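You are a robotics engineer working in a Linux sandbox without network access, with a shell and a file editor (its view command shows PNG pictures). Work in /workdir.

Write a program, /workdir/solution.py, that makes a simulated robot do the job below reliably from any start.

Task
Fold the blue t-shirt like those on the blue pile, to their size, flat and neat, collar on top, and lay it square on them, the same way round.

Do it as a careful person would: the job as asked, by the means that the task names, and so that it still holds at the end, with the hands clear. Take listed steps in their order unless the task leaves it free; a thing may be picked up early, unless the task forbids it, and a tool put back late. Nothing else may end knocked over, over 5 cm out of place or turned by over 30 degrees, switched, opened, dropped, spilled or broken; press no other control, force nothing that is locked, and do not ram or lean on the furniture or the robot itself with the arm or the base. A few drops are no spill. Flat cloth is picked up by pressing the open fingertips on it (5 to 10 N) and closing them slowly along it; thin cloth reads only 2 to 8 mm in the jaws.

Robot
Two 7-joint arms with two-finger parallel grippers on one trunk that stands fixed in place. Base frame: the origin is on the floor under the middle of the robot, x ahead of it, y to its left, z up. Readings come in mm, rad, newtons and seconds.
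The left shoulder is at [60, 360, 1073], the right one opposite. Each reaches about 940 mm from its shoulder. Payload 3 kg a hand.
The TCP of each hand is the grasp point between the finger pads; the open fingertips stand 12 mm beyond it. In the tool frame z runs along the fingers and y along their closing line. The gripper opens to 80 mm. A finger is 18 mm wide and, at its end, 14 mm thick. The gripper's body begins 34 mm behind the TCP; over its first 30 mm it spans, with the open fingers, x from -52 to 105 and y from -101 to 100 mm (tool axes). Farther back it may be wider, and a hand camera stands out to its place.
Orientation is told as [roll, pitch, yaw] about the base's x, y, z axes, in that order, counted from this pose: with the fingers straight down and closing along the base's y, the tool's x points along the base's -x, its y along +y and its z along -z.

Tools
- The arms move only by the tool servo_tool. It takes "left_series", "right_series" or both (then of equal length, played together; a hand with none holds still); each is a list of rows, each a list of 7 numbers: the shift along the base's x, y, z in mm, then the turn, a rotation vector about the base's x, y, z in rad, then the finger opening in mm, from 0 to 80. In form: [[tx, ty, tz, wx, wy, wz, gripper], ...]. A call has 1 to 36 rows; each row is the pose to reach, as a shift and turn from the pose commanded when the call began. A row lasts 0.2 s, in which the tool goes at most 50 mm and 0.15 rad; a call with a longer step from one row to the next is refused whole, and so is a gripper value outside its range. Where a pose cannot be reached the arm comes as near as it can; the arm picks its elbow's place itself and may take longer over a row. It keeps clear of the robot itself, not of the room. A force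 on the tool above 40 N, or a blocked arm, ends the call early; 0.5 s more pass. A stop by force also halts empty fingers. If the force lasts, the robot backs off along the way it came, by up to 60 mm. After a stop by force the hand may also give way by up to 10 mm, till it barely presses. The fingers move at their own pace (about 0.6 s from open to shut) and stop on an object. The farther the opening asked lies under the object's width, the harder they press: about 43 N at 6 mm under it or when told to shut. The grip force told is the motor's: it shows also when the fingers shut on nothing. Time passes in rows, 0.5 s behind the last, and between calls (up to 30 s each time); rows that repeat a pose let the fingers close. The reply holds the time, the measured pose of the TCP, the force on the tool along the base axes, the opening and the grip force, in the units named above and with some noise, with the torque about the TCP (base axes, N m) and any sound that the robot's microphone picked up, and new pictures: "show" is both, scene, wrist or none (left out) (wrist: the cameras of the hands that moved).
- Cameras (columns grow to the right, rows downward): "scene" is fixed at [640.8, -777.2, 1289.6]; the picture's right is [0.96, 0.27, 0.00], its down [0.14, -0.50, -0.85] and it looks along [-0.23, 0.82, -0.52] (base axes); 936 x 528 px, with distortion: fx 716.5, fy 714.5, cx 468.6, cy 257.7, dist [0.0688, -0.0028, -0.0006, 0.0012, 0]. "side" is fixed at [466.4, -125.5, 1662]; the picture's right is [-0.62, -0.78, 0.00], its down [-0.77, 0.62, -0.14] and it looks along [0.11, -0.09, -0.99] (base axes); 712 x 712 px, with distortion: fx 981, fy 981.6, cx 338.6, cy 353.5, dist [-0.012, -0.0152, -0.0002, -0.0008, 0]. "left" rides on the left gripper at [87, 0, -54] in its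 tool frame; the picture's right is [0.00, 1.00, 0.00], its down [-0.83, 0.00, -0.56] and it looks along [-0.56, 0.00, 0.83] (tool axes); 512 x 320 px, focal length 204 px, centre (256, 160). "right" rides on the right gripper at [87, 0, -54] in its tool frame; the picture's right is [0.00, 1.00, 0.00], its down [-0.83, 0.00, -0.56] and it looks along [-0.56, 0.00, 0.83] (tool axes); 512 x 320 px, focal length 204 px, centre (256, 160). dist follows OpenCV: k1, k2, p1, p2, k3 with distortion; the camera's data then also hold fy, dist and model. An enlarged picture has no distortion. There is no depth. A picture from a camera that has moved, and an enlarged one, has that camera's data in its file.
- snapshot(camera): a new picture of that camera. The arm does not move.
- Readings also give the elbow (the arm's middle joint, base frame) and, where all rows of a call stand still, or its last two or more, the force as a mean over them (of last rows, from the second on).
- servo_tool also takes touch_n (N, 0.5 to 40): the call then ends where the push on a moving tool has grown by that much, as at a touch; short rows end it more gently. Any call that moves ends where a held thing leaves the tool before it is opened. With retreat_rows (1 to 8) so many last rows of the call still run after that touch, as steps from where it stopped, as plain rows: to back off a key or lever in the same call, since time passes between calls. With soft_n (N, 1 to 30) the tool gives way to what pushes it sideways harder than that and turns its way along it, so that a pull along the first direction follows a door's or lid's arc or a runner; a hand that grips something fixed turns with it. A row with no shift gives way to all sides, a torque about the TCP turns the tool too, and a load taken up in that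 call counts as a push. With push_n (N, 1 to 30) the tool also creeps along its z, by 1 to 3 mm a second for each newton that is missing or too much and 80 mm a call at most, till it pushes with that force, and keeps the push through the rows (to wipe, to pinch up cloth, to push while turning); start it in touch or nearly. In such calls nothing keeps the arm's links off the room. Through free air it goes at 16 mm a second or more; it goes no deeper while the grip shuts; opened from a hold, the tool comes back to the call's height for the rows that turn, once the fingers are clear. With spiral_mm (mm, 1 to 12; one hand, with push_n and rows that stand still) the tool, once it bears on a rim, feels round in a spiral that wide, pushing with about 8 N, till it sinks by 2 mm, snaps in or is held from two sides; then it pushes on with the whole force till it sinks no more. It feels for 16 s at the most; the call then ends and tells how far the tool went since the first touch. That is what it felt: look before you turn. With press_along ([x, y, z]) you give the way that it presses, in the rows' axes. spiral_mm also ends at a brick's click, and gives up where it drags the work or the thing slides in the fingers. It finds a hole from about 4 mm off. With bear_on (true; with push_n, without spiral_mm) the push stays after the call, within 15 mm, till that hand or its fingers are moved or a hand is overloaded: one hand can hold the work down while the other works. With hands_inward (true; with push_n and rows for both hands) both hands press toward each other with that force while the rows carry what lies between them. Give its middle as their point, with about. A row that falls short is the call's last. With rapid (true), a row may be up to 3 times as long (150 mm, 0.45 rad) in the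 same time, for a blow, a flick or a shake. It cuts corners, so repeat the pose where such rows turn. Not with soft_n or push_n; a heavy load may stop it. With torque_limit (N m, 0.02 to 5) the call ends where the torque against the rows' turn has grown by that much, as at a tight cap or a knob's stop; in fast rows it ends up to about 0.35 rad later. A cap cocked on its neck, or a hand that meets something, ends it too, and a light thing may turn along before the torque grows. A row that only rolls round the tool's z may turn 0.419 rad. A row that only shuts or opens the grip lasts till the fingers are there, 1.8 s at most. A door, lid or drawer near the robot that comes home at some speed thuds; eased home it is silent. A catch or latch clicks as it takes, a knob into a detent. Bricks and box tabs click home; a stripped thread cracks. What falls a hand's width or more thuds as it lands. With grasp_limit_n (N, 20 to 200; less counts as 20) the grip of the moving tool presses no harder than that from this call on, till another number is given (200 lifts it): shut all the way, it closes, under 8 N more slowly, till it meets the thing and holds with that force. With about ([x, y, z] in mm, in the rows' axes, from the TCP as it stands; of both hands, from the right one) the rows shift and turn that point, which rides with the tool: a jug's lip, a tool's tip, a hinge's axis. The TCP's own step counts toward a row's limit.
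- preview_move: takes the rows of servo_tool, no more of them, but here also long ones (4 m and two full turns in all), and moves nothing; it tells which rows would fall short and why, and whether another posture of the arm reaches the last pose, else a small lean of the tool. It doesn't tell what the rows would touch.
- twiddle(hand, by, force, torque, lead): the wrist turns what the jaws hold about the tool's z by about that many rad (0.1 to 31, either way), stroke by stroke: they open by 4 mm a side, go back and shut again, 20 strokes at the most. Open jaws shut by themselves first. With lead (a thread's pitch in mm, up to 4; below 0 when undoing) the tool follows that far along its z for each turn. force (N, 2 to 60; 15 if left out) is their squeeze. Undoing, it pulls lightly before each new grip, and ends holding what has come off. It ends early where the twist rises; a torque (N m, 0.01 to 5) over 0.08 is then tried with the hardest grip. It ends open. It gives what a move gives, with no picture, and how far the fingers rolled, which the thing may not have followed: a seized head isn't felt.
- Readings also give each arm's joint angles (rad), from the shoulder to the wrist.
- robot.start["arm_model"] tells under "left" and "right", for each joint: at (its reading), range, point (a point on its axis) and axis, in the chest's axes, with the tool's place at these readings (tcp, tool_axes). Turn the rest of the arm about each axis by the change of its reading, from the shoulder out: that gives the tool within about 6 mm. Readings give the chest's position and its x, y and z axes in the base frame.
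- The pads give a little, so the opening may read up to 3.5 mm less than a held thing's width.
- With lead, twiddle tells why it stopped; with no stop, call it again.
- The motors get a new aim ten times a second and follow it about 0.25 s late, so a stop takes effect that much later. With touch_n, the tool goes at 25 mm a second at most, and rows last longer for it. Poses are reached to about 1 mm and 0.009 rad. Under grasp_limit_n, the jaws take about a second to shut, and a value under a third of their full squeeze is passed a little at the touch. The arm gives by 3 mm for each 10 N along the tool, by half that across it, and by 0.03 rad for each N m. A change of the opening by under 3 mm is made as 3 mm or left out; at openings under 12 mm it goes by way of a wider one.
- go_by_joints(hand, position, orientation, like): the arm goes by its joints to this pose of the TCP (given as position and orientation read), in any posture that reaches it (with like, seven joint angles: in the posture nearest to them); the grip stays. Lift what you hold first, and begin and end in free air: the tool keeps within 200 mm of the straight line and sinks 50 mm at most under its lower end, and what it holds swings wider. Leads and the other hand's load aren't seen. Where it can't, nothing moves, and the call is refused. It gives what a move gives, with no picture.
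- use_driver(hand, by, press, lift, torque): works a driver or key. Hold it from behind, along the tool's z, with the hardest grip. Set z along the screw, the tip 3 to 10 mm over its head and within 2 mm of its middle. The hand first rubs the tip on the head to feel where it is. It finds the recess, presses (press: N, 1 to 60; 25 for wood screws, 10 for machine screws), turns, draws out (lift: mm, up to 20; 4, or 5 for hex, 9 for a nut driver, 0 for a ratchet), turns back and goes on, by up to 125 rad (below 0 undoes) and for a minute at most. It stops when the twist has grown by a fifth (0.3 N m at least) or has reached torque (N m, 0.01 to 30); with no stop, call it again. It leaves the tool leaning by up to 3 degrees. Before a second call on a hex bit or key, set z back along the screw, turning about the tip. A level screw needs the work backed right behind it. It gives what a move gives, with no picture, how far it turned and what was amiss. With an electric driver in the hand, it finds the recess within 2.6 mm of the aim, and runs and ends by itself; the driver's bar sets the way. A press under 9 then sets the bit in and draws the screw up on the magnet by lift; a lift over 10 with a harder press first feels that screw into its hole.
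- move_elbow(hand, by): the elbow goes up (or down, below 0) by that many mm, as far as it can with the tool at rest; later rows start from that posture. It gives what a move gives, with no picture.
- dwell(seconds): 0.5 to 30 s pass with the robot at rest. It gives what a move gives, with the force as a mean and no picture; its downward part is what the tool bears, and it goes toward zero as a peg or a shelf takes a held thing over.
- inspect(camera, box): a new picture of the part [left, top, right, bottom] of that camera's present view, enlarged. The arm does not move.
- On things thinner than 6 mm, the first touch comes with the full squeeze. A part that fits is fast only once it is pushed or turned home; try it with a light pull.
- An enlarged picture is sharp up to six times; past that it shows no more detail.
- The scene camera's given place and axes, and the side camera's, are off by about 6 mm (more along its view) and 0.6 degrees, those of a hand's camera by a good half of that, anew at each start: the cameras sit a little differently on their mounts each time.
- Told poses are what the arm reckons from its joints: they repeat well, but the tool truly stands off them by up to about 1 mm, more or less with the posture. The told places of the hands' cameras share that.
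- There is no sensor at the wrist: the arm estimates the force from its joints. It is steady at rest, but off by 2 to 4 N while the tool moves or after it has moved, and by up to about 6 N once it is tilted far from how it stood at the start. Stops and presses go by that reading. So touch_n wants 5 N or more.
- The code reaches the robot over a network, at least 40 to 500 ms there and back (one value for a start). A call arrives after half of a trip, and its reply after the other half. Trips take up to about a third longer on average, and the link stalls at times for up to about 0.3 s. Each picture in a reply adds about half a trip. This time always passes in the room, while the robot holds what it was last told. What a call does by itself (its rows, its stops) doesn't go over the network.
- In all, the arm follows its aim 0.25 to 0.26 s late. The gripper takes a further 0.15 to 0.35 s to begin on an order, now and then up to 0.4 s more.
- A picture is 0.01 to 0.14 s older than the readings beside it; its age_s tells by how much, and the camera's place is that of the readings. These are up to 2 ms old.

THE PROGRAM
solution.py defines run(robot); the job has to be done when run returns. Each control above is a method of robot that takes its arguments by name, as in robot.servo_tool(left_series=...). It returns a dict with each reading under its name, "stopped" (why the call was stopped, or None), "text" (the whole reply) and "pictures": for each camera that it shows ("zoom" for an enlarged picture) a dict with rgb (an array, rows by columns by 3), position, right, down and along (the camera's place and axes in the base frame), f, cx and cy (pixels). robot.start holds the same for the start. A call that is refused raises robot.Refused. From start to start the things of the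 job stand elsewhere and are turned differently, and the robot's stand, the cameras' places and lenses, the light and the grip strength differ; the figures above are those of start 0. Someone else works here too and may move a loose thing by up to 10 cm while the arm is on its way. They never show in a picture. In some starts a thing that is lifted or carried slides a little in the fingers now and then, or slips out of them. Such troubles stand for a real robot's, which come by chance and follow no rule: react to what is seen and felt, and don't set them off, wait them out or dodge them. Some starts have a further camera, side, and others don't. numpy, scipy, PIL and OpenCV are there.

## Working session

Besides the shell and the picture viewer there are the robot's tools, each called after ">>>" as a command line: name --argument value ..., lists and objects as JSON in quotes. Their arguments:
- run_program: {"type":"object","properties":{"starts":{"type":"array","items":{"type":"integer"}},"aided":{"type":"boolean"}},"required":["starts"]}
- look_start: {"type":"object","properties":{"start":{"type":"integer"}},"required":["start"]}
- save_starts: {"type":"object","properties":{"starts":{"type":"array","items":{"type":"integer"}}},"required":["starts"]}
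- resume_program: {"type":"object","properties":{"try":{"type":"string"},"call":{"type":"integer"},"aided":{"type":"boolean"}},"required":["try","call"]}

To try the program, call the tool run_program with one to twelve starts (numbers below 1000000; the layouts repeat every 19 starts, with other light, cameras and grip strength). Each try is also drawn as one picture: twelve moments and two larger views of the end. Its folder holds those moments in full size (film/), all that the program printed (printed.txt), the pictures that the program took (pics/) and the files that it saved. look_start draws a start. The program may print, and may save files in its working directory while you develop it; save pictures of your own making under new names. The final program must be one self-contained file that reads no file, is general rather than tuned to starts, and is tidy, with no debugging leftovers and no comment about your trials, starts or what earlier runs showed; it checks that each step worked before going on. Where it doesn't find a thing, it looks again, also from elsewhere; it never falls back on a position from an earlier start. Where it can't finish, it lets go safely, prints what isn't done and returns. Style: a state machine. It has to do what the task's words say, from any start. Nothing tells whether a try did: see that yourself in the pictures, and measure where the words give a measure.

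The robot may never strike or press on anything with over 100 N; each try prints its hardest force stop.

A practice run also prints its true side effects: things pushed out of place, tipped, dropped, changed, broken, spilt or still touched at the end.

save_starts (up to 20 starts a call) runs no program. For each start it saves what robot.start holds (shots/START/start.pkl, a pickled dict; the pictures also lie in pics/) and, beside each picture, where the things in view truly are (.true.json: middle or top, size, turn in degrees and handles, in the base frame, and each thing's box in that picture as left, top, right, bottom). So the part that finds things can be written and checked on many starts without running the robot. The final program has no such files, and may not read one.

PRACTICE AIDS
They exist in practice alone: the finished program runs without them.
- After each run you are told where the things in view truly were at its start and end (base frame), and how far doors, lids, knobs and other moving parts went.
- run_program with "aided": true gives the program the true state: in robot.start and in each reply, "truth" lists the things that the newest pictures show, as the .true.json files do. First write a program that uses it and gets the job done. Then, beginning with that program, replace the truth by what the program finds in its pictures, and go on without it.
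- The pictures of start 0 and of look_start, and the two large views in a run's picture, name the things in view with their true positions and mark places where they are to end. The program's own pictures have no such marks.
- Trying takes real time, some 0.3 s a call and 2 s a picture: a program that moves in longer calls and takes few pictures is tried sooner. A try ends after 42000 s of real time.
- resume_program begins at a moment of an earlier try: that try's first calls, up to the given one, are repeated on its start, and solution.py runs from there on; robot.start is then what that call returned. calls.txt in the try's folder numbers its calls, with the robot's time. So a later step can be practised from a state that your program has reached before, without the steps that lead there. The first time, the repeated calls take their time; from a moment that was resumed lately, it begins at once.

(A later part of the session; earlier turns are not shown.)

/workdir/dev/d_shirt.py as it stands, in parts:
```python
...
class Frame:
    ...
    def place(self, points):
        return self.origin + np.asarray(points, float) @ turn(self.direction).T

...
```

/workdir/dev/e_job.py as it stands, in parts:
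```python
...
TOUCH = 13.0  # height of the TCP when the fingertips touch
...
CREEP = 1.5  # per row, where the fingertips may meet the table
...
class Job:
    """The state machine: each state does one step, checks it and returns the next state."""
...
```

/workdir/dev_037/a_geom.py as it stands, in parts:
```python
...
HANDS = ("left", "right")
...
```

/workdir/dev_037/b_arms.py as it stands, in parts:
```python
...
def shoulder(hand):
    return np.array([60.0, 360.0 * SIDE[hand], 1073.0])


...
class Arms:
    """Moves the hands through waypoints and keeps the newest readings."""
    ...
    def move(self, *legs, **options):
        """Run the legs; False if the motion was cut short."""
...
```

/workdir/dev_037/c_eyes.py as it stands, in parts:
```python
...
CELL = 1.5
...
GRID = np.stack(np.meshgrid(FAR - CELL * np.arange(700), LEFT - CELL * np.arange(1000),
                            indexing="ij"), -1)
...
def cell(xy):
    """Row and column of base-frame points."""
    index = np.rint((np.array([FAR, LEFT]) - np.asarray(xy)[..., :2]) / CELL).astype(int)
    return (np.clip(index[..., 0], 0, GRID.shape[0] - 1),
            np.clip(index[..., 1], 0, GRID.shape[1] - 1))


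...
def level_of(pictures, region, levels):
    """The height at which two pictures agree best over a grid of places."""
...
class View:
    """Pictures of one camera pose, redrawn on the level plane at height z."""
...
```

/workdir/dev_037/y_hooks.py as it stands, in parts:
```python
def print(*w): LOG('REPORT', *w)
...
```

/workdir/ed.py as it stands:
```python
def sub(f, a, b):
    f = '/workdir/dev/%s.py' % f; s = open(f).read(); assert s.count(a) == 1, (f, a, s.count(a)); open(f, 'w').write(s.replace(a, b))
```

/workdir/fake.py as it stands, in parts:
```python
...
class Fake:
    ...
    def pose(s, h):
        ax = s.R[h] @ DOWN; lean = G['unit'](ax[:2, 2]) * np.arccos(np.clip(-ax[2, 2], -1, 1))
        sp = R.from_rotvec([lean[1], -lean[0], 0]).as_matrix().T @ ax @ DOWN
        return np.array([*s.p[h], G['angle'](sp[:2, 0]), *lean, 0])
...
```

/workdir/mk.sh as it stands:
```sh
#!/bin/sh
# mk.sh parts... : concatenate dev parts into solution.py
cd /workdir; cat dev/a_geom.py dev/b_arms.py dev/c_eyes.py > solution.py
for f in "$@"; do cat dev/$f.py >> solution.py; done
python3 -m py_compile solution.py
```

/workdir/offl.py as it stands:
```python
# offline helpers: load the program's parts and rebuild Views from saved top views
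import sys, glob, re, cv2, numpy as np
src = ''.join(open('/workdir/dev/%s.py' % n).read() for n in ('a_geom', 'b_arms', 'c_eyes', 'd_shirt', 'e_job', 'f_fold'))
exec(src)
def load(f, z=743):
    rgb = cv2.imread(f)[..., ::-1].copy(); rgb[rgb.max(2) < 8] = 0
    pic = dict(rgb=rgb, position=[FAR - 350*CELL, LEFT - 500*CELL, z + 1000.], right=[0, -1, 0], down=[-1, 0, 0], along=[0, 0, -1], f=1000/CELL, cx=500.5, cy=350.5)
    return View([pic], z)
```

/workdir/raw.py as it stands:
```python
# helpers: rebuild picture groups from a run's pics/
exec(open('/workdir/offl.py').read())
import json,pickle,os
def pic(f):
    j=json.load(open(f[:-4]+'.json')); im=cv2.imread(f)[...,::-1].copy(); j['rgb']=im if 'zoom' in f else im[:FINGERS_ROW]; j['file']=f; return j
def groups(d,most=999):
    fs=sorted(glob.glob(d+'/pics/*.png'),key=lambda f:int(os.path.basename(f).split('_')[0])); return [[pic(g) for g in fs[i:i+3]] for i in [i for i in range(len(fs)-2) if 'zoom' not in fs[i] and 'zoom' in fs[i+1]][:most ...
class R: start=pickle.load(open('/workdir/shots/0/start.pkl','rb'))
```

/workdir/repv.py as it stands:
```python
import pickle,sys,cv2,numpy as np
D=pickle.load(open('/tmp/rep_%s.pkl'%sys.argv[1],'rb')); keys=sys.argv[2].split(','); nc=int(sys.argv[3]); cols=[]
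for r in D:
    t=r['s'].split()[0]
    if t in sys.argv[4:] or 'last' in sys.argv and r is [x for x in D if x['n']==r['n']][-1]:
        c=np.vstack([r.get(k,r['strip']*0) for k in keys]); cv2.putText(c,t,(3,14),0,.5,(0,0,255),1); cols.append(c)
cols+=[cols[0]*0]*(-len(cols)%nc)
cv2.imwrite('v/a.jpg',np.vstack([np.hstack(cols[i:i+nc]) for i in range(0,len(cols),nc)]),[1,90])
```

View /workdir/v/a.jpg

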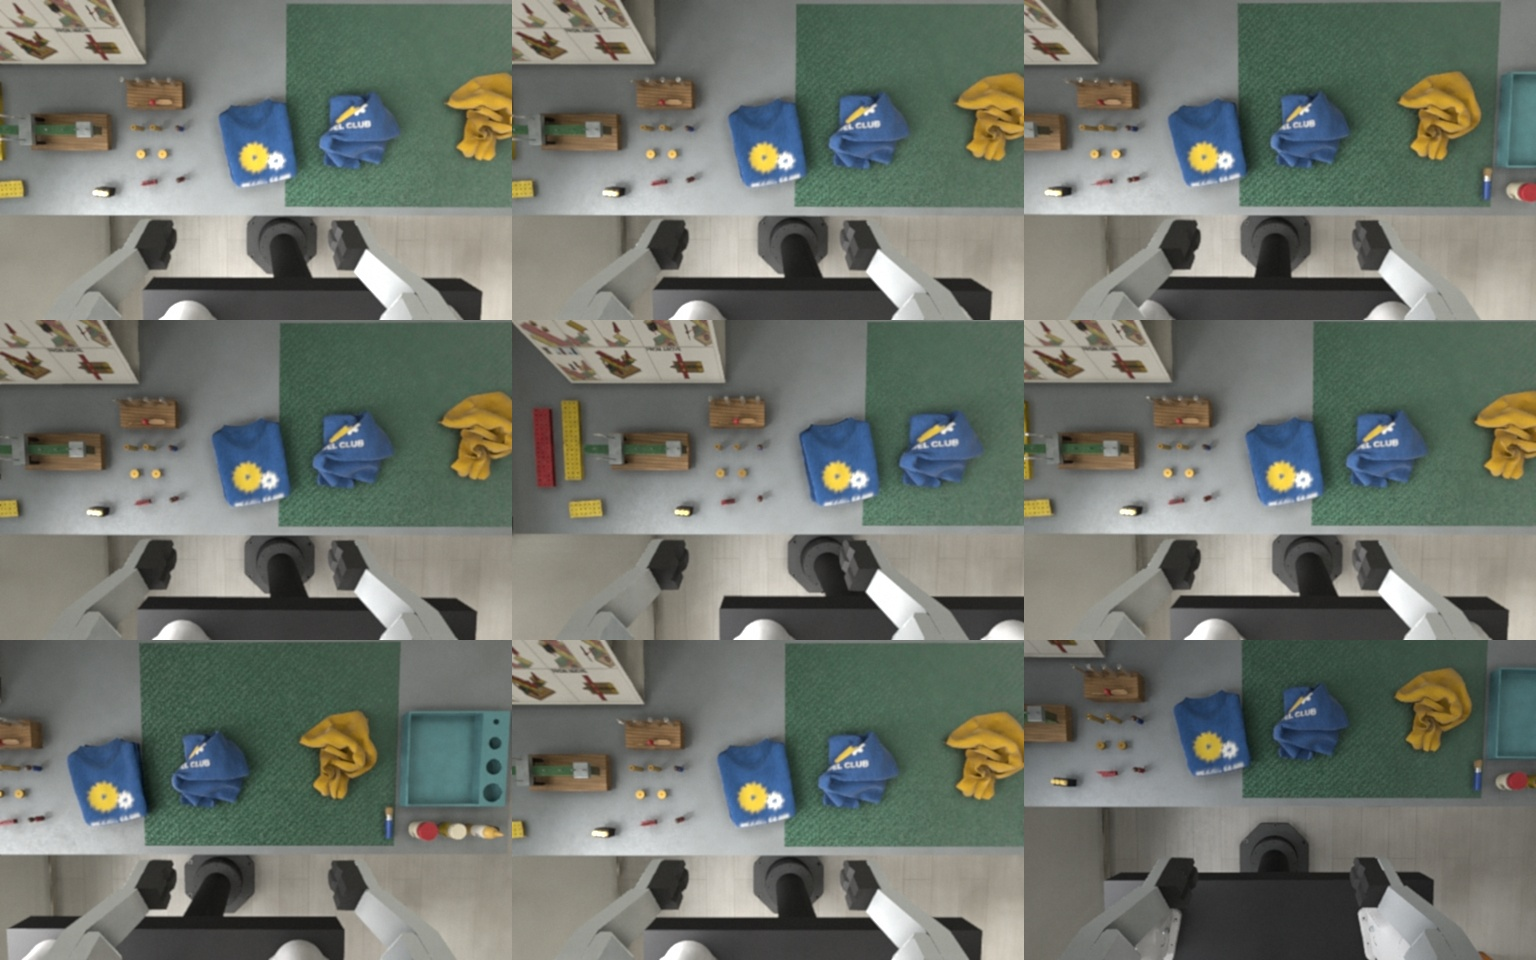

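View /workdir/runs/038_start175/film.png

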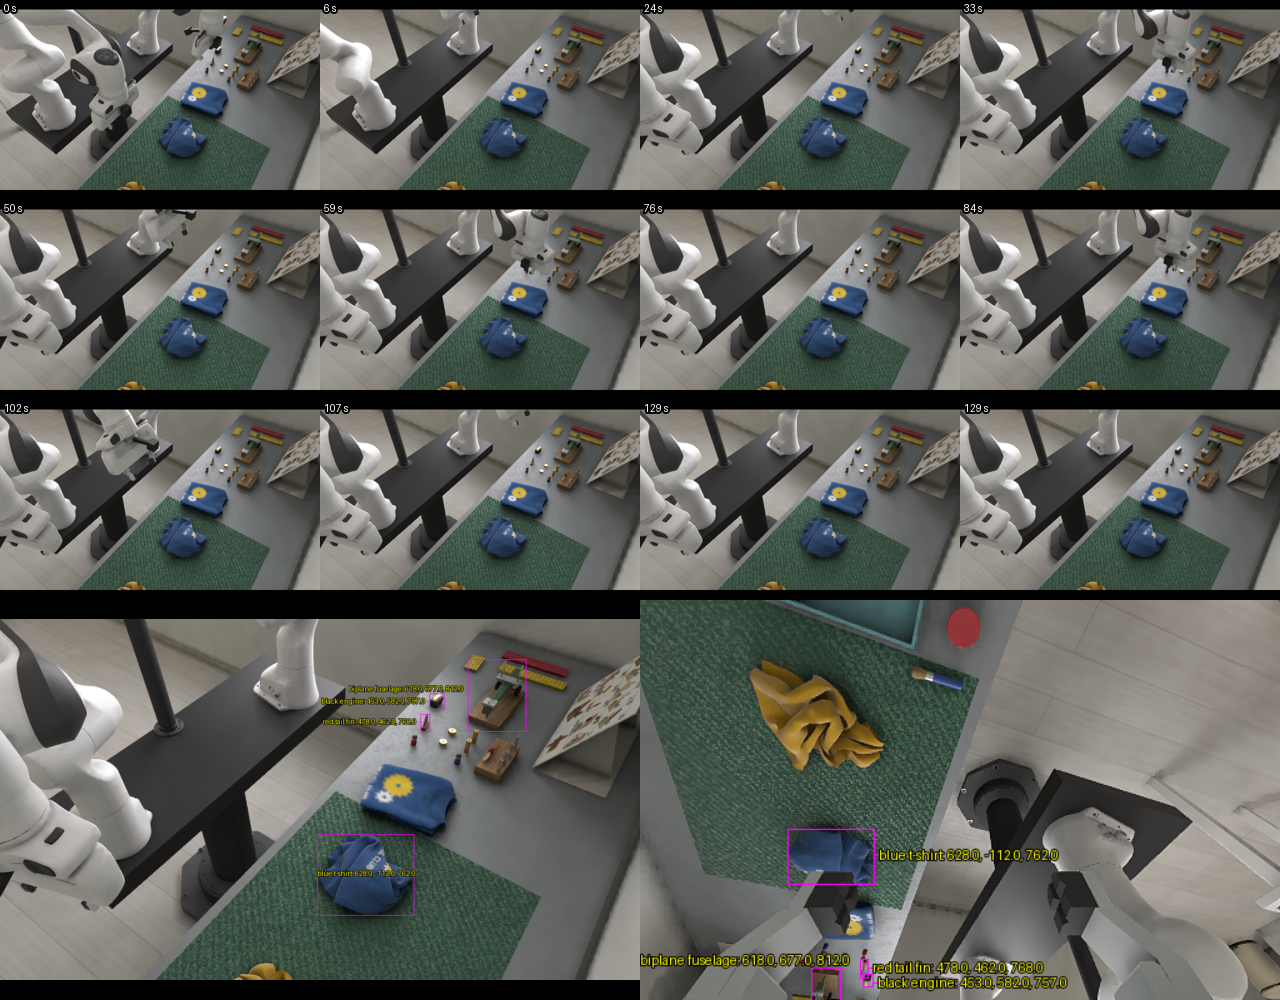

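```bash
cd /workdir && cat > /tmp/p175b.py <<'EOF'
exec(open('/workdir/raw.py').read())
for d in sorted(glob.glob('runs/03[78]_*')):
    fs=sorted(glob.glob(d+'/pics/00[1-9]_right.png'))[:2]; P=[pic(f) for f in fs]; x,y=430,-20
    rows, columns = cell([[x + 380, y + 150], [x + 50, y - 370]])
    rough = level_of(P, GRID[rows[0]:rows[1], columns[0]:columns[1]], np.arange(700,790, 5.0))
    mat=View(P,rough).mat(); bare = np.minimum(ndi.distance_transform_edt(mat) * CELL, 90); away = np.linalg.norm(GRID - shoulder("right")[:2], axis=2)
    spot = GRID[np.unravel_index(np.argmax(bare - np.abs(away - 600) / 8), bare.shape)]
    print(d[5:],rough,spot,bare[cell(spot)].round(),'table',round(groups(d,1)[0][0]['position'][2]-540,1))
EOF
python3 /tmp/p175b.py; sed -n '/^class Arms/,$p' dev/b_arms.py; grep -n "self.feel" dev/[ef]_*.py
```

```text
037_start171 735.0 [ 671.5 -420. ] 87.0 table 738.0
037_start173 745.0 [ 629.5 -171. ] 90.0 table 739.4
037_start174 735.0 [ 686.5 -421.5] 90.0 table 738.4
037_start177 755.0 [ 622. -150.] 90.0 table 738.6
037_start178 745.0 [ 650.5 -381. ] 90.0 table 738.2
037_start181 740.0 [ 673. -360.] 90.0 table 738.8
037_start183 735.0 [ 613.  -388.5] 90.0 table 738.7
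037_start184 745.0 [520. -54.] 90.0 table 739.1
037_start185 740.0 [ 601.  -100.5] 90.0 table 738.5
037_start186 735.0 [ 601.  -100.5] 90.0 table 738.3
037_start187 745.0 [ 652.  -457.5] 90.0 table 738.7
037_start188 735.0 [ 656.5 -295.5] 90.0 table 739.1
038_start172 785.0 [ 656.5 -295.5] 90.0 table 737.5
038_start175 740.0 [ 617.5 -304.5] 88.0 table 771.4
038_start176 740.0 [ 710.5 -327. ] 90.0 table 739.2
038_start179 735.0 [ 700.  -229.5] 90.0 table 737.4
038_start180 740.0 [ 677.5 -105. ] 90.0 table 737.7
038_start182 745.0 [ 554.5 -442.5] 90.0 table 739.1
038_start189 745.0 [ 601.  -100.5] 90.0 table 739.2
038_start190 775.0 [ 652.  -406.5] 81.0 table 738.3
038_start200 740.0 [ 679. -360.] 90.0 table 738.5
038_start202 740.0 [593.5 -55.5] 87.0 table 738.0
038_start203 745.0 [517.  -64.5] 90.0 table 737.6
038_start204 735.0 [ 601.  -100.5] 90.0 table 738.5
class Arms:
    """Moves the hands through waypoints and keeps the newest readings."""

    def __init__(self, robot):
        self.robot = robot
        self.now = robot.start
        self.pose = {}
        self.bound = np.inf  # no part of a hand goes farther ahead
        for hand in HANDS:
            self.read_pose(hand, 80.0 if self.width(hand) > 16 else 0.0)

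    def width(self, hand):
        return self.now[hand + "_grip_width"]

    def place(self, hand):
        return self.pose[hand][:3].copy()

    def read_pose(self, hand, opening):
        p = np.array(self.now[hand + "_position"], float)
        axes = Rotation.from_euler("xyz", self.now[hand + "_orientation"]).as_matrix() @ DOWN
        lean = unit(axes[:2, 2]) * np.arccos(np.clip(-axes[2, 2], -1, 1))
        spin = Rotation.from_rotvec([lean[1], -lean[0], 0]).as_matrix().T @ axes @ DOWN
        middle = np.mean(yaw_range(hand, p))
        self.pose[hand] = np.array([*p, middle + wrap(angle(spin[:2, 0]) - middle), *lean, opening])

    def allowed(self, hand, pose):
        pose = within_reach(hand, pose)
        front = pose[0] + np.max(HAND_BALLS[:, :3] @ tool_axes(pose)[0] + HAND_BALLS[:, 3])
        pose[0] -= max(0.0, front - self.bound)
        return pose

    def rows(self, legs):
        """Poses of each moving hand, row by row, through legs [{hand: changes, options}]."""
        hands = [h for h in HANDS if any(h in leg for leg in legs)]
        aim = {h: self.pose[h].copy() for h in hands}
        rows = {h: [self.pose[h]] for h in hands}
        for leg in legs:
            begin = {h: aim[h].copy() for h in hands}
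            for h in hands:
                for key, part in (("p", slice(0, 3)), ("z", 2), ("yaw", 3), ("lean", slice(4, 6)),
                                  ("grip", 6)):
                    aim[h][part] = leg.get(h, {}).get(key, aim[h][part])
            count = max(leg.get("rows", 1), *(row_count(begin[h], aim[h], leg.get("step", 45)) for h in hands))
            for k in range(1, count + 1):
                ends = {h: self.allowed(h, begin[h] + (aim[h] - begin[h]) * k / count) for h in hands}
                parts = max(1, *(row_count(rows[h][-1], ends[h], 49, 0.145) for h in hands))
                for h in hands:
                    rows[h] += list(np.linspace(rows[h][-1], ends[h], parts + 1)[1:])
        return {h: rows[h][1:] for h in hands}

    def move(self, *legs, **options):
        """Run the legs; False if the motion was cut short."""
        rows = self.rows(legs)
        for first in range(0, len(next(iter(rows.values()))), 36):
            series = {}
            for h in rows:
                base, part = self.pose[h], rows[h][first:first + 36]
                back = tool_axes(base).T
                series[h + "_series"] = [
                    [*(r[:3] - base[:3]).tolist(),
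                     *Rotation.from_matrix(tool_axes(r) @ back).as_rotvec().tolist(),
                     float(np.clip(r[6], 0, 80))] for r in part]
                self.pose[h] = part[-1]
            try:
                self.now = self.robot.servo_tool(show="none", **series, **options)
                short = bool(self.now["stopped"]) or "out of reach" in self.now["text"]
            except self.robot.Refused:
                short = True
            if short or "push_n" in options:
                for h in rows:
                    self.read_pose(h, self.pose[h][6])
            if short:
                return False
        return True

    def clearance(self, legs):
        """The least gap between the two arms on the way through the legs."""
        rows = self.rows(legs)
        count = len(next(iter(rows.values())))
        return min(arms_gap({**self.pose, **{h: rows[h][k] for h in rows}}) for k in range(count))

    def travel(self, goals, level):
        """Bring empty hands to their poses above the level, in an order that keeps them apart."""
        for hand in filter(self.wrist_flipped, goals):
            if OTHER[hand] in goals and not self.wrist_flipped(OTHER[hand]):
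                self.travel({OTHER[hand]: parked(OTHER[hand])}, level)
            outward = heading(azimuth(hand, self.pose[hand]))
            self.move({hand: {"p": at(shoulder(hand)[:2] + 600 * outward, level + 80), "lean": 0.8 * outward}})
            self.untwist(hand)
        clear = {h: self.pose[h].copy() for h in HANDS}
        for hand in goals:
            clear[hand][2] = max(clear[hand][2], level)
        for _ in range(8):
            if arms_gap(clear) < 70:
                clear = max(({**clear, h: clear[h] + step} for h in goals for step in SIDESTEPS), key=arms_gap)
        rise = {h: {"p": clear[h][:3]} for h in goals}
        to = {h: aim_at(goals[h]) for h in goals}
        aside = {h: aim_at(parked(h)) for h in goals}
        orders = [[to], [{h: to[h]} for h in goals], [{h: to[h]} for h in reversed(goals)],
                  [aside, to], [{h: aside[h]} for h in goals] + [to],
                  [{h: aside[h]} for h in reversed(goals)] + [to]]
        ends = {**self.pose, **{h: self.allowed(h, goals[h]) for h in goals}}
        enough, gaps = min(100, arms_gap(self.pose), arms_gap(ends)) - 3, []
        for order in orders:
            gaps.append(self.clearance([rise, *order]))
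            if gaps[-1] >= enough:
                break
        arrived = self.move(rise, *orders[int(np.argmax(gaps))])
        for hand in goals:
            self.straighten(hand)
        return arrived

    def wrist_flipped(self, hand):
        return abs(self.now[hand + "_joint angles"][4]) > 2.0

    def untwist(self, hand):
        """Bring the arm into its usual posture, with the hand where it is."""
        joints, now = self.now[hand + "_joint angles"], self.now
        like = [azimuth(hand, self.pose[hand]), 0.0, 0.0, joints[3], 0.0, abs(joints[5]), wrap(joints[4] + joints[6])]
        with suppress(self.robot.Refused):
            self.now = self.robot.go_by_joints(hand=hand, position=now[hand + "_position"],
                                               orientation=now[hand + "_orientation"], like=like)

    def straighten(self, hand):
        """Untwist a parked arm, or bring back an elbow that has wandered from above the arm."""
        pose = self.pose[hand]
        if abs(self.now[hand + "_joint angles"][2]) > 1.5 and dist(pose[:3], parked(hand)[:3]) < 20:
            self.untwist(hand)
        elif dist(self.now[hand + "_elbow"], balls(hand, pose)[-1, :3]) > 110:
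            with suppress(self.robot.Refused):
                self.now = self.robot.move_elbow(hand=hand, by=300)


def aim_at(pose):
    return {"p": pose[:3], "yaw": pose[3], "lean": pose[4:6], "grip": pose[6]}


def parked(hand):
    return np.array([440.0, 600.0 * SIDE[hand], 1170.0, -SIDE[hand] * np.pi * 0.6, 0.0, 0.0, 80.0])


dev/e_job.py:288:            self.table = self.feel("right", spot, rough + 45, rough - 90)
dev/e_job.py:327:            top = self.feel("left", pile.middle(), self.table + 85, self.table + 8)
dev/f_fold.py:207:        top = self.feel("left", self.pile.middle(), self.pile_top + 90, self.table - 5)
```

```bash
cd /workdir && cat > dev/z_t175.py <<'EOF'
def run(robot):
    a = Arms(robot)
    show = lambda t, r: print(t, r["stopped"], r["right_position"], r["right_contact_force"], r["right_grip_width"])
    print(robot.start["text"][:500]); show("start", robot.start)
    show("dwell", robot.dwell(seconds=0.5))
    a.pose["right"][6] = 20
    for k in range(2):
        a.move({"right": {"z": a.pose["right"][2] + 10}}); show("up", a.now)
        a.move({"right": {"z": 700}, "step": 1.5}, touch_n=6); show("down", a.now)
EOF
./mk.sh z_t175
```

```text
(no output)
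```

>>> resume_program --try "038_start175" --call 7

```text
start 175: the program ran to its end; ended at 32 s after 5 calls; force stops 0; side effects: none; picture: runs/039_start175/film.png
truly, at the start (base frame, mm): blue t-shirt middle [628.0, -112.0, 762.0], its own corners (two of the hem, then the upper outer ends) [[592.0, -155.0, 743.0], [629.0, -105.0, 742.0], [684.0, -155.0, 741.0], [540.0, -26.0, 741.0]], the middle of its top edge [655.0, -61.0, 742.0], 22% lying open; folded blue t-shirt middle [589.0, 157.0, 771.0], turned -79.0 degrees; folded blue t-shirt middle [600.0, 169.0, 750.0], turned -81.0 degrees; yellow cloth middle [656.0, -467.0, 761.0], its own corners [[590.0, -406.0, 741.0], [544.0, -468.0, 761.0], [762.0, -544.0, 743.0], [701.0, -355.0, 743.0]], 24% lying open; blue pilot middle [628.0, 372.0, 758.0], turned -90.0 degrees; red pilot middle [488.0, 372.0, 758.0], turned -90.0 degrees; wing strut middle [740.0, 375.0, 792.0], turned -90.0 degrees; wing strut middle [740.0, 413.0, 792.0], turned -90.0 degrees; brass sleeve middle [628.0, 432.0, 762.0], turned -90.0 degrees; wing thumb nut middle [558.0, 422.0, 746.0], turned -90.0 degrees
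truly, at the end (base frame, mm): blue t-shirt middle [628.0, -112.0, 762.0], its own corners (two of the hem, then the upper outer ends) [[592.0, -155.0, 743.0], [629.0, -105.0, 742.0], [684.0, -155.0, 741.0], [540.0, -26.0, 741.0]], the middle of its top edge [655.0, -61.0, 742.0], 22% lying open; yellow cloth middle [656.0, -467.0, 761.0], its own corners [[590.0, -406.0, 741.0], [544.0, -468.0, 761.0], [762.0, -544.0, 743.0], [701.0, -355.0, 743.0]], 24% lying open; black engine middle [453.0, 582.0, 757.0], turned -96.0 degrees; red tail fin middle [478.0, 462.0, 768.0], turned -82.0 degrees; biplane fuselage middle [618.0, 677.0, 812.0], turned -90.0 degrees
time_s: 19.5
left_position: [440.1, 599.5, 1170.0]
left_orientation: [-0.002, 0.0, -1.887]
left_contact_force: [1.7, 0.6, 0.1]
left_torque: [-0.05, 0.26, 0.12]
left_grip_width: 79.9
left_gripper_force: 0.0
left_joint angles: [0.171, -0.443, -0.618, 2.178, -0.258, 1.342, -2.225]
left_elbow: [-5.1, 420.0, 1387.1]
right_position: [617.0, -304.5, 785.3]
right_orientation: [0.0, -0.003, 1.7]
right_contact_force: [1.7, -1.6, -1.3]
right_torque: [0.09, 0.03, -0.05]
right_grip_width: 20.1
right_gripper_
start stopped in row 9 (right hand): the force on the tool changed by as much as was asked; the commanded pose now lies on the row's line, as far along as the tool got [617.0, -304.5, 785.3] [1.7, -1.6, -1.3] 20.1
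dwell None [617.0, -304.4, 785.4] [1.7, -1.5, -1.3] 20.1
up None [616.7, -304.5, 795.6] [1.1, -3.8, -2.6] 20.1
down stopped in row 19 (right hand): the force on the tool changed by as much as was asked; the commanded pose now lies on the row's line, as far along as the tool got [617.3, -305.0, 769.7] [1.1, -1.1, 2.5] 20.1
up None [617.2, -304.8, 780.1] [2.7, -1.1, 0.2] 20.1
down stopped in row 21 (right hand): the force on the tool changed by as much as was asked; the commanded pose now lies on the row's line, as far along as the tool got [617.8, -304.6, 752.5] [1.6, -1.3, 0.9] 20.1
```

```bash
cd /workdir && cp final_038.py solution.py
```

```text
(no output)
```

```bash
cd /workdir && cat dev/y_hooks.py | head -70; grep -h -i -E "stopped|pinch" runs/036_start152/log.txt | head -20 | cut -c1-220
```

```text
def print(*w): LOG('REPORT', *w)
_J = Job; _V = View; CUR = {}
class View(_V):
    def __init__(s, pictures, z):
        super().__init__(pictures, z)
        if len(pictures) > 2:
            job = CUR['job']; job.robot.k += 1
            cv2.imwrite('top_%02d_%s.jpg' % (job.robot.k, CUR['last']), s.rgb[..., ::-1], [1, 95])
def state_line(job, *a):
    r = job.arms.now
    LOG('[%.0f/%.0f #%d]' % (time.time()-T0, job.robot.t, job.robot.n), *a)
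class Job(_J):
    def __init__(s, robot): super().__init__(Spy(robot)); CUR['job'] = s; CUR['last'] = 'start'; CUR['state'] = ''
    def pinch(s, poses, *a):
        ok = super().pinch(poses, *a); r = s.arms.now; CUR['last'] = CUR['state']
        LOG('   pinch', {h[0]: (I(r[h+'_position']), r[h+'_grip_width'], np.round(p[3:6], 1).tolist(), round(r[h+'_joint angles'][2], 1)) for h, p in poses.items()})
        return ok
    def look(s, *a, **k):
        p = super().look(*a, **k); t = s.robot.truth
        if p: LOG('   look %d area %d gear %s' % (s.robot.k, p.area/1000, p.motif and I(p.motif.origin)), t and (I(t['own_corners']+[t['neck']]) if 'own_corners' in t else '', t.get('lies_open'), t.get('top_z')))
        return p
    def lies_flat(s, frame):
        ok = super().lies_flat(frame); LOG('   flat', ok, 'fit %.2f' % find_neck(s.shirt, frame)[0], s.axis and (I(s.axis.origin), round(s.axis.direction, 2))); return ok
    def as_wide_as_pile(s, o):
        own = o.own(o.patch.edge)
        prof = [(I(own[np.abs(own[:, 0] - a) < 8, 1].max()), I(own[np.abs(own[:, 0] - a) < 8, 1].min())) for a in np.linspace(45, o.length - 20, 7)]
        LOG('   oblong L %.0f W %.0f out %.0f fill %.2f' % (o.length, o.width, o.overhang(o.patch.edge)[1], o.fill), I(o.origin), '%.2f' % o.direction, ' '.join('%d/%d' % p for p in prof), 'gear', o.patch.motif and I(o.own(o.patch.motif.origin)))
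        return super().as_wide_as_pile(o)
    def snapshot(s, hand):
        p = super().snapshot(hand)
        if CUR['state'] in ('lay_on_pile', 'fold_in_half'): cv2.imwrite('hang_%d_%s.jpg' % (s.robot.n, hand), p['rgb'][..., ::-1])
        return p
    def check(s):
        n = super().check(); s.robot.tr(); shot('end%d' % s.robot.n); w = CUR.get('stack'); pile = s.pile
        if w: own = pile.own(w.edge); LOG('   CHECK along', I([own[:, 0].min(), own[:, 0].max() - pile.length]), 'across', I([own[:, 1].max() - pile.width / 2, -own[:, 1].min() - pile.width / 2]))
        if PRESS and not n: press(s)
        COUNT['checks'] = COUNT.get('checks', 0) + 1
        return None if STOP and COUNT['checks'] >= CHECKS else n
    def print_as_on_pile(s, patch, oblong):
        pile, model = s.pile, s.pile.patch.motif
        if patch.motif: LOG('   COLLAR skew %.2f' % wrap(patch.motif.direction - oblong.direction - model.direction + pile.direction), I(oblong.own(patch.motif.place(model.own(pile.place([pile.length, 0])))) - [oblong.length, 0]))
        return super().print_as_on_pile(patch, oblong)
    def sides_below(s, *a):
        r = super().sides_below(*a); LOG('   SIDES', I(r)); return r
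    def stack(s):
        CUR['stack'] = super().stack(); return CUR['stack']
    def carry(s, *legs, **k):
        if CUR['state'] not in FILM: return super().carry(*legs, **k)
        ok = True
        for n in range(0, len(legs), 2):
            ok = ok and super().carry(*legs[n:n + 2], **k); shot('%03d_%s' % (s.robot.n, CUR['state']))
        return ok
    def find_spot(s, *a):
        f = super().find_spot(*a); LOG('   spot', I(f.origin), '%.2f' % f.direction); return f
    def measure_pile(s, pics, top):
        p = CUR['whole'] = super().measure_pile(pics, top)
        LOG('   pile', p and (I(p.middle()), '%.1f' % (np.degrees(p.direction)-90), I([p.width, p.length]), '%.2f' % p.fill), 'top %.0f table %.0f edge %.0f' % (top, s.table, s.edge)); return p
    def let_go(s, hands, *a):
        if hands: LOG('   let go', {h[0]: (I(s.arms.place(h)), s.arms.width(h)) for h in hands})
        return super().let_go(hands, *a)
def run(robot):
    job = Job(robot); state = getattr(job, FIRST) if isinstance(FIRST, str) else FIRST(job)
    try:
        while state and time.time()-T0 < TLIMIT:
            CUR['state'] = state.__name__; state_line(job, state.__name__)
            state = state()
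            if STOP > 1 and state and state.__name__ in ('assess', 'recover', 'begin_anew') and CUR['state'].startswith(('fold', 'take_p')):
                job.let_go(job.holding); job.look(); break
        job.let_go(job.holding); job.go({}); job.robot.tr()
    except Exception:
   pinch {'r': ([559, -144, 759], 7.0, [-1.3, 0.0, -0.0], 0.0)}
   pinch {'r': ([657, -272, 756], 8.6, [3.3, -0.0, -0.0], 0.2)}
   pinch {'l': ([612, -165, 754], 4.2, [-2.2, -0.0, -0.0], 0.4)}
   pinch {'l': ([615, -164, 754], 3.6, [-1.9, -0.0, -0.0], 0.3), 'r': ([482, -498, 754], 6.8, [1.2, 0.0, 0.0], 0.0)}
   !! #65 stopped in row 3 (right hand): the held thing left the tool; the commanded pose is now the measured one
   pinch {'r': ([700, -274, 762], 3.0, [1.2, 0.0, 0.0], 0.2)}
   pinch {'r': ([694, -129, 754], 4.4, [1.2, 0.0, 0.0], 0.2)}
   pinch {'l': ([644, -212, 761], 7.4, [-2.9, 0.4, 0.1], 0.3)}
   pinch {'r': ([622, -375, 755], 2.7, [2.8, -0.0, 0.0], -0.0)}
   pinch {'l': ([619, -100, 757], 4.6, [-1.4, 0.0, -0.0], 0.5)}
   pinch {'l': ([473, -32, 756], 4.8, [-0.8, 0.0, -0.0], 0.5), 'r': ([699, -290, 755], 4.2, [2.3, -0.0, 0.0], 0.0)}
   pinch {'l': ([747, -130, 756], 2.7, [-4.0, 0.3, -0.3], 0.5), 'r': ([728, -397, 755], 7.0, [1.5, 0.0, 0.0], -0.1)}
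   pinch {'r': ([823, -92, 756], 3.0, [0.9, 0.1, 0.2], 0.1)}
   pinch {'r': ([843, -387, 755], 2.1, [3.2, -0.0, -0.0], 0.4)}
   pinch {'l': ([585, -111, 756], 6.8, [-3.1, -0.0, -0.0], 0.3)}
   pinch {'r': ([616, -420, 756], 5.3, [3.2, 0.2, 0.0], 0.2)}
   pinch {'l': ([500, -171, 758], 2.7, [-1.6, -0.0, -0.2], 0.3), 'r': ([494, -317, 758], 1.7, [1.5, 0.0, 0.2], 0.3)}
   pinch {'l': ([623, -163, 761], 8.7, [-1.8, -0.0, -0.2], 0.4), 'r': ([596, -306, 761], 8.0, [1.4, 0.0, 0.2], 0.2)}
   pinch {'l': ([733, 41, 801], 8.4, [0.0, 0.0, 0.0], 0.1)}
   pinch {'r': ([613, -165, 758], 4.8, [3.4, -0.0, -0.0], 0.1)}
```

```bash
cd /workdir && python3 - <<'EOF'
import glob,re,numpy as np
Z=[];
for f in sorted(glob.glob('runs/03[0-6]_*/log.txt')+glob.glob('runs/02[89]_*/log.txt')):
    st=''
    for l in open(f):
        if l.startswith('['): st=l.split()[-1]
        if l.strip().startswith('pinch'):
            for h,v in eval(l.strip()[6:]).items():
                Z.append((v[0][2],v[1]))
                if v[1]<0.6 or v[0][2]>766: print(f[5:17],st,h,v[0],v[1])
Z=np.array(Z); print(len(Z),np.percentile(Z[:,0],[5,50,90,97]))
EOF
```

```text
028_start107 clear_pile l [744, 154, 803] 5.4
028_start99/ fold_sides l [521, 10, 758] 0.0
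028_start99/ fold_sides l [521, 10, 758] 0.0
030_start120 clear_pile l [494, 297, 904] 76.8
030_start123 fold_sides r [741, -167, 755] 0.0
030_start124 clear_pile l [736, 150, 800] 3.9
030_start131 fold_sides r [802, -305, 755] 0.0
034_start133 fold_sides r [775, -92, 757] 0.0
034_start145 fold_in_half l [534, -89, 758] 0.0
034_start145 fold_in_half l [531, -96, 758] 0.0
034_start149 fold_in_half l [459, -261, 756] 0.0
034_start150 clear_pile l [738, 130, 803] 6.7
036_start134 hang_by_hem r [668, -327, 756] 0.0
036_start134 hang_by_hem r [674, -320, 756] 0.0
036_start134 hang_by_hem r [675, -316, 755] 0.0
036_start141 fold_in_half l [401, -80, 758] 0.0
036_start146 clear_pile l [532, 154, 803] 7.7
036_start148 hang_by_hem l [278, 250, 933] 71.2
036_start148 hang_by_hem r [526, 112, 919] 70.6
036_start148 hang_by_hem l [278, 250, 933] 79.9
036_start148 hang_by_hem r [526, 112, 919] 79.7
036_start148 hang_by_hem l [278, 250, 933] 80.1
036_start148 hang_by_hem r [526, 112, 919] 80.1
036_start148 hang_by_hem l [278, 250, 933] 80.1
036_start148 hang_by_hem r [526, 112, 919] 79.6
036_start148 hang_by_hem l [278, 250, 933] 79.9
036_start148 hang_by_hem r [526, 112, 919] 79.6
036_start148 hang_by_hem l [278, 250, 933] 80.1
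036_start148 hang_by_hem r [526, 112, 919] 80.1
036_start148 hang_by_hem l [278, 250, 933] 80.1
036_start148 hang_by_hem r [526, 112, 919] 80.1
036_start148 hang_by_hem l [278, 250, 933] 79.6
036_start148 hang_by_hem r [526, 112, 919] 80.1
036_start148 hang_by_hem l [278, 250, 933] 80.1
036_start148 hang_by_hem r [526, 112, 919] 79.7
036_start148 hang_by_hem l [278, 250, 933] 80.1
036_start148 hang_by_hem r [526, 112, 919] 80.1
036_start148 hang_by_hem l [278, 250, 933] 80.1
036_start148 hang_by_hem r [526, 112, 919] 79.6
036_start148 hang_by_hem l [278, 250, 933] 80.1
036_start148 hang_by_hem r [526, 112, 919] 80.1
036_start148 hang_by_hem l [278, 250, 933] 80.1
036_start148 hang_by_hem r [526, 112, 919] 79.9
036_start148 hang_by_hem l [278, 250, 933] 80.1
036_start148 hang_by_hem r [526, 112, 919] 79.7
036_start148 hang_by_hem l [278, 250, 933] 80.1
036_start148 hang_by_hem r [526, 112, 919] 79.6
036_start148 hang_by_hem l [278, 250, 933] 79.9
036_start148 hang_by_hem r [526, 112, 919] 80.1
036_start148 hang_by_hem l [278, 250, 933] 80.1
036_start148 hang_by_hem r [526, 112, 919] 80.1
036_start148 hang_by_hem l [278, 250, 933] 80.1
036_start148 hang_by_hem r [526, 112, 919] 80.1
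036_start148 hang_by_hem l [278, 250, 933] 79.6
036_start148 hang_by_hem r [526, 112, 919] 79.9
036_start148 hang_by_hem l [278, 250, 933] 79.7
036_start148 hang_by_hem r [526, 112, 919] 80.1
036_start148 hang_by_hem l [278, 250, 933] 80.1
036_start148 hang_by_hem r [526, 112, 919] 80.1
036_start148 hang_by_hem l [278, 250, 933] 80.1
036_start148 hang_by_hem r [526, 112, 919] 80.1
036_start148 hang_by_hem l [278, 250, 933] 80.1
036_start148 hang_by_hem r [526, 112, 919] 79.9
036_start148 hang_by_hem l [278, 250, 933] 79.6
036_start148 hang_by_hem r [526, 112, 919] 80.1
036_start148 hang_by_hem l [278, 250, 933] 80.1
036_start148 hang_by_hem r [526, 112, 919] 80.1
036_start148 hang_by_hem l [278, 250, 933] 79.9
036_start148 hang_by_hem r [526, 112, 919] 80.1
036_start148 hang_by_hem l [278, 250, 933] 79.6
036_start148 hang_by_hem r [526, 112, 919] 79.7
036_start148 hang_by_hem l [278, 250, 933] 80.1
036_start148 hang_by_hem r [526, 112, 919] 80.1
036_start148 hang_by_hem l [278, 250, 933] 79.6
036_start148 hang_by_hem r [526, 112, 919] 80.1
036_start148 hang_by_hem l [278, 250, 933] 79.6
036_start148 hang_by_hem r [526, 112, 919] 79.7
036_start148 hang_by_hem l [278, 250, 933] 79.9
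036_start148 hang_by_hem r [526, 112, 919] 79.7
036_start148 hang_by_hem l [278, 250, 933] 79.9
036_start148 hang_by_hem r [526, 112, 919] 79.6
036_start148 hang_by_hem l [278, 250, 933] 80.1
036_start148 hang_by_hem r [526, 112, 919] 80.1
036_start148 hang_by_hem l [278, 250, 933] 79.6
036_start148 hang_by_hem r [526, 112, 919] 79.7
036_start148 hang_by_hem l [278, 250, 933] 80.1
036_start148 hang_by_hem r [526, 112, 919] 79.7
036_start148 hang_by_hem l [278, 250, 933] 80.1
036_start148 hang_by_hem r [526, 112, 919] 80.1
036_start148 hang_by_hem l [278, 250, 933] 80.1
036_start148 hang_by_hem r [526, 112, 919] 79.4
036_start148 hang_by_hem l [278, 250, 933] 80.1
036_start148 hang_by_hem r [526, 112, 919] 79.6
036_start148 hang_by_hem l [278, 250, 933] 80.1
036_start148 hang_by_hem r [526, 112, 919] 80.1
036_start148 hang_by_hem l [278, 250, 933] 79.9
036_start148 hang_by_hem r [526, 112, 919] 80.1
036_start148 hang_by_hem l [278, 250, 933] 79.6
036_start148 hang_by_hem r [526, 112, 919] 80.1
036_start148 hang_by_hem l [278, 250, 933] 79.7
036_start148 hang_by_hem r [526, 112, 919] 79.9
036_start148 hang_by_hem l [278, 250, 933] 80.1
036_start148 hang_by_hem r [526, 112, 919] 79.6
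036_start148 hang_by_hem l [278, 250, 933] 80.1
036_start148 hang_by_hem r [526, 112, 919] 79.6
036_start148 hang_by_hem l [278, 250, 933] 80.1
036_start148 hang_by_hem r [526, 112, 919] 80.1
036_start148 hang_by_hem l [278, 250, 933] 80.1
036_start148 hang_by_hem r [526, 112, 919] 79.7
036_start148 hang_by_hem l [278, 250, 933] 80.1
036_start148 hang_by_hem r [526, 112, 919] 79.9
036_start148 hang_by_hem l [278, 250, 933] 80.1
036_start148 hang_by_hem r [526, 112, 919] 80.1
036_start148 hang_by_hem l [278, 250, 933] 79.7
036_start148 hang_by_hem r [526, 112, 919] 79.6
036_start148 hang_by_hem l [278, 250, 933] 79.7
036_start148 hang_by_hem r [526, 112, 919] 79.6
036_start148 hang_by_hem l [278, 250, 933] 79.6
036_start148 hang_by_hem r [526, 112, 919] 79.7
036_start148 hang_by_hem l [278, 250, 933] 79.6
036_start148 hang_by_hem r [526, 112, 919] 80.1
036_start148 hang_by_hem l [278, 250, 933] 79.6
036_start148 hang_by_hem r [526, 112, 919] 80.1
036_start148 hang_by_hem l [278, 250, 933] 80.1
036_start148 hang_by_hem r [526, 112, 919] 79.7
036_start152 clear_pile l [733, 41, 801] 8.4
036_start164 clear_pile l [743, 150, 802] 5.6
036_start164 spread l [680, -136, 768] 0.0
036_start168 clear_pile l [534, -11, 806] 5.1
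1138 [754.  756.  801.3 933. ]
```

```bash
cd /workdir && cp -r dev dev_038 && python3 - <<'EOF'
from ed import sub
sub('e_job','''        """The height of the surface at a place, by touch; None if nothing is met."""
''','''        """The height of the surface at a place, by touch; None if nothing is met.

        The force is only estimated, so a touch counts when it comes twice at the same height.
        """
''')
sub('e_job','''        self.arms.move({hand: {"z": lowest + TOUCH}, "step": CREEP}, touch_n=6)
        return self.arms.place(hand)[2] - TOUCH if self.arms.now["stopped"] else None
''','''        before, height = np.inf, highest + 10
        while before - height > 2:
            self.arms.move({hand: {"z": lowest + TOUCH}, "step": CREEP}, touch_n=7)
            if not self.arms.now["stopped"]:
                return None
            before, height = height, self.arms.place(hand)[2] - TOUCH
        return height
''')
sub('e_job','''            for _ in range(2):
                arms.move({hand: {"z": pose[2] + 7}''','''            for _ in range(3):
                arms.move({hand: {"z": pose[2] + 7}''')
sub('e_job','if arms.pose[hand][2] < pose[2] + 30:','if arms.pose[hand][2] < pose[2] + 16:')
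EOF
cat > dev/z_t175.py <<'EOF'


class Spy2:
    def __init__(s, r): s.r = r; s.start = r.start; s.Refused = r.Refused
    def __getattr__(s, n): return getattr(s.r, n)
    def servo_tool(s, **k):
        r = s.r.servo_tool(**k)
        if "touch_n" in k or "push_n" in k:
            print(" ", "T" if "touch_n" in k else "P", (r["stopped"] or "")[8:17], *[(h[0], r[h + "_position"][2], r[h + "_contact_force"][2], r[h + "_grip_width"]) for h in HANDS if h + "_series" in k])
        return r
def run(robot):
    job = Job(Spy2(robot)); state = job.survey
    while state and job.arms.now["time_s"] < 135:
        print(state.__name__, job.table, job.pile_top); state = state()
EOF
./mk.sh d_shirt e_job f_fold z_t175; python3 repv.py 038 strip,packet,stack 8 202@13 202@35 202@58 202@101 202@133 172@17 176@14 182@22
cat > /tmp/rough.py <<'EOF'
exec(open('/workdir/raw.py').read())
o=[]
for d in sorted(glob.glob('/workdir/runs/03[04678]_*')):
    fs=sorted(glob.glob(d+'/pics/00[1-9]_right.png'))[:2]; P=[pic(f) for f in fs]; x,y=430,-20
    rows, columns = cell([[x + 380, y + 150], [x + 50, y - 370]])
    o.append(level_of(P, GRID[rows[0]:rows[1], columns[0]:columns[1]], np.arange(454,954, 5.0)))
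print(sorted(o))
EOF
(python3 /tmp/rough.py > /tmp/rough.txt 2>&1 &)
```

```text
(no output)
```

>>> resume_program --try "038_start175" --call 1

```text
start 175: the program ran to its end; ended at 163 s after 53 calls; force stops 0; side effects: club tee is still touched; picture: runs/040_start175/film.png
truly, at the start (base frame, mm): blue t-shirt middle [628.0, -112.0, 762.0], its own corners (two of the hem, then the upper outer ends) [[592.0, -155.0, 743.0], [629.0, -105.0, 742.0], [684.0, -155.0, 741.0], [540.0, -26.0, 741.0]], the middle of its top edge [655.0, -61.0, 742.0], 22% lying open; folded blue t-shirt middle [589.0, 157.0, 771.0], turned -79.0 degrees; folded blue t-shirt middle [600.0, 169.0, 750.0], turned -81.0 degrees; yellow cloth middle [656.0, -467.0, 761.0], its own corners [[590.0, -406.0, 741.0], [544.0, -468.0, 761.0], [762.0, -544.0, 743.0], [701.0, -355.0, 743.0]], 24% lying open; blue pilot middle [628.0, 372.0, 758.0], turned -90.0 degrees; red pilot middle [488.0, 372.0, 758.0], turned -90.0 degrees; wing strut middle [740.0, 375.0, 792.0], turned -90.0 degrees; wing strut middle [740.0, 413.0, 792.0], turned -90.0 degrees; brass sleeve middle [628.0, 432.0, 762.0], turned -90.0 degrees; wing thumb nut middle [558.0, 422.0, 746.0], turned -90.0 degrees
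truly, at the end (base frame, mm): blue t-shirt middle [478.0, -203.0, 752.0], its own corners (two of the hem, then the upper outer ends) [[436.0, 1.0, 744.0], [547.0, -63.0, 742.0], [523.0, -304.0, 741.0], [627.0, -261.0, 746.0]], the middle of its top edge [504.0, -316.0, 767.0], 34% lying open; folded blue t-shirt middle [589.0, 157.0, 771.0], turned -79.0 degrees; folded blue t-shirt middle [600.0, 169.0, 750.0], turned -81.0 degrees; yellow cloth middle [656.0, -467.0, 761.0], its own corners [[590.0, -406.0, 741.0], [544.0, -468.0, 761.0], [762.0, -544.0, 743.0], [701.0, -355.0, 743.0]], 24% lying open; red pilot middle [488.0, 372.0, 758.0], turned -90.0 degrees; blue pilot middle [628.0, 372.0, 758.0], turned -90.0 degrees
survey None None
  T in row 34 ('r', 752.6, 1.0, 20.1)
  T in row 3  ('r', 752.6, 1.1, 20.1)
find_pile 739.6 None
  T in row 34 ('l', 791.9, 1.8, 20.1)
  T in row 4  ('l', 791.0, 3.3, 20.1)
assess 739.6 778.0
hang_by_corner 739.6 778.0
draw_out 739.6 778.0
  T in row 5  ('r', 782.3, 0.8, 44.5)
  T in row 7  ('r', 760.7, 3.2, 43.9)
  P  ('r', 759.2, 7.2, 7.5)
recover 739.6 778.0
Putting the shirt down to take it anew.
assess 739.6 778.0
hang_by_corner 739.6 778.0
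draw_out 739.6 778.0
  T in row 9  ('r', 764.0, 5.0, 44.2)
  P  ('r', 762.3, 7.1, 8.8)
take_tail 739.6 778.0
spread 739.6 778.0
  T in row 12 ('l', 757.6, 3.2, 43.9)
  P  ('l', 756.9, 6.1, 7.1)
  T in row 2  ('l', 1236.3, 1.7, 6.5) ('r', 1236.1, 0.4, 4.4)
```

```bash
cd /workdir && ./mk.sh d_shirt e_job f_fold; python3 lint.py; cat /tmp/rough.txt
```

```text
undefined x
undefined y
set()
[729.0, 729.0, 734.0, 734.0, 734.0, 734.0, 734.0, 734.0, 734.0, 734.0, 734.0, 734.0, 734.0, 734.0, 734.0, 734.0, 734.0, 734.0, 734.0, 734.0, 739.0, 739.0, 739.0, 739.0, 739.0, 739.0, 739.0, 739.0, 739.0, 739.0, 739.0, 739.0, 739.0, 739.0, 744.0, 744.0, 744.0, 744.0, 744.0, 744.0, 744.0, 744.0, 744.0, 744.0, 744.0, 744.0, 744.0, 744.0, 744.0, 744.0, 744.0, 749.0, 749.0, 749.0, 754.0, 774.0, 779.0, 784.0, 784.0, 789.0]
```

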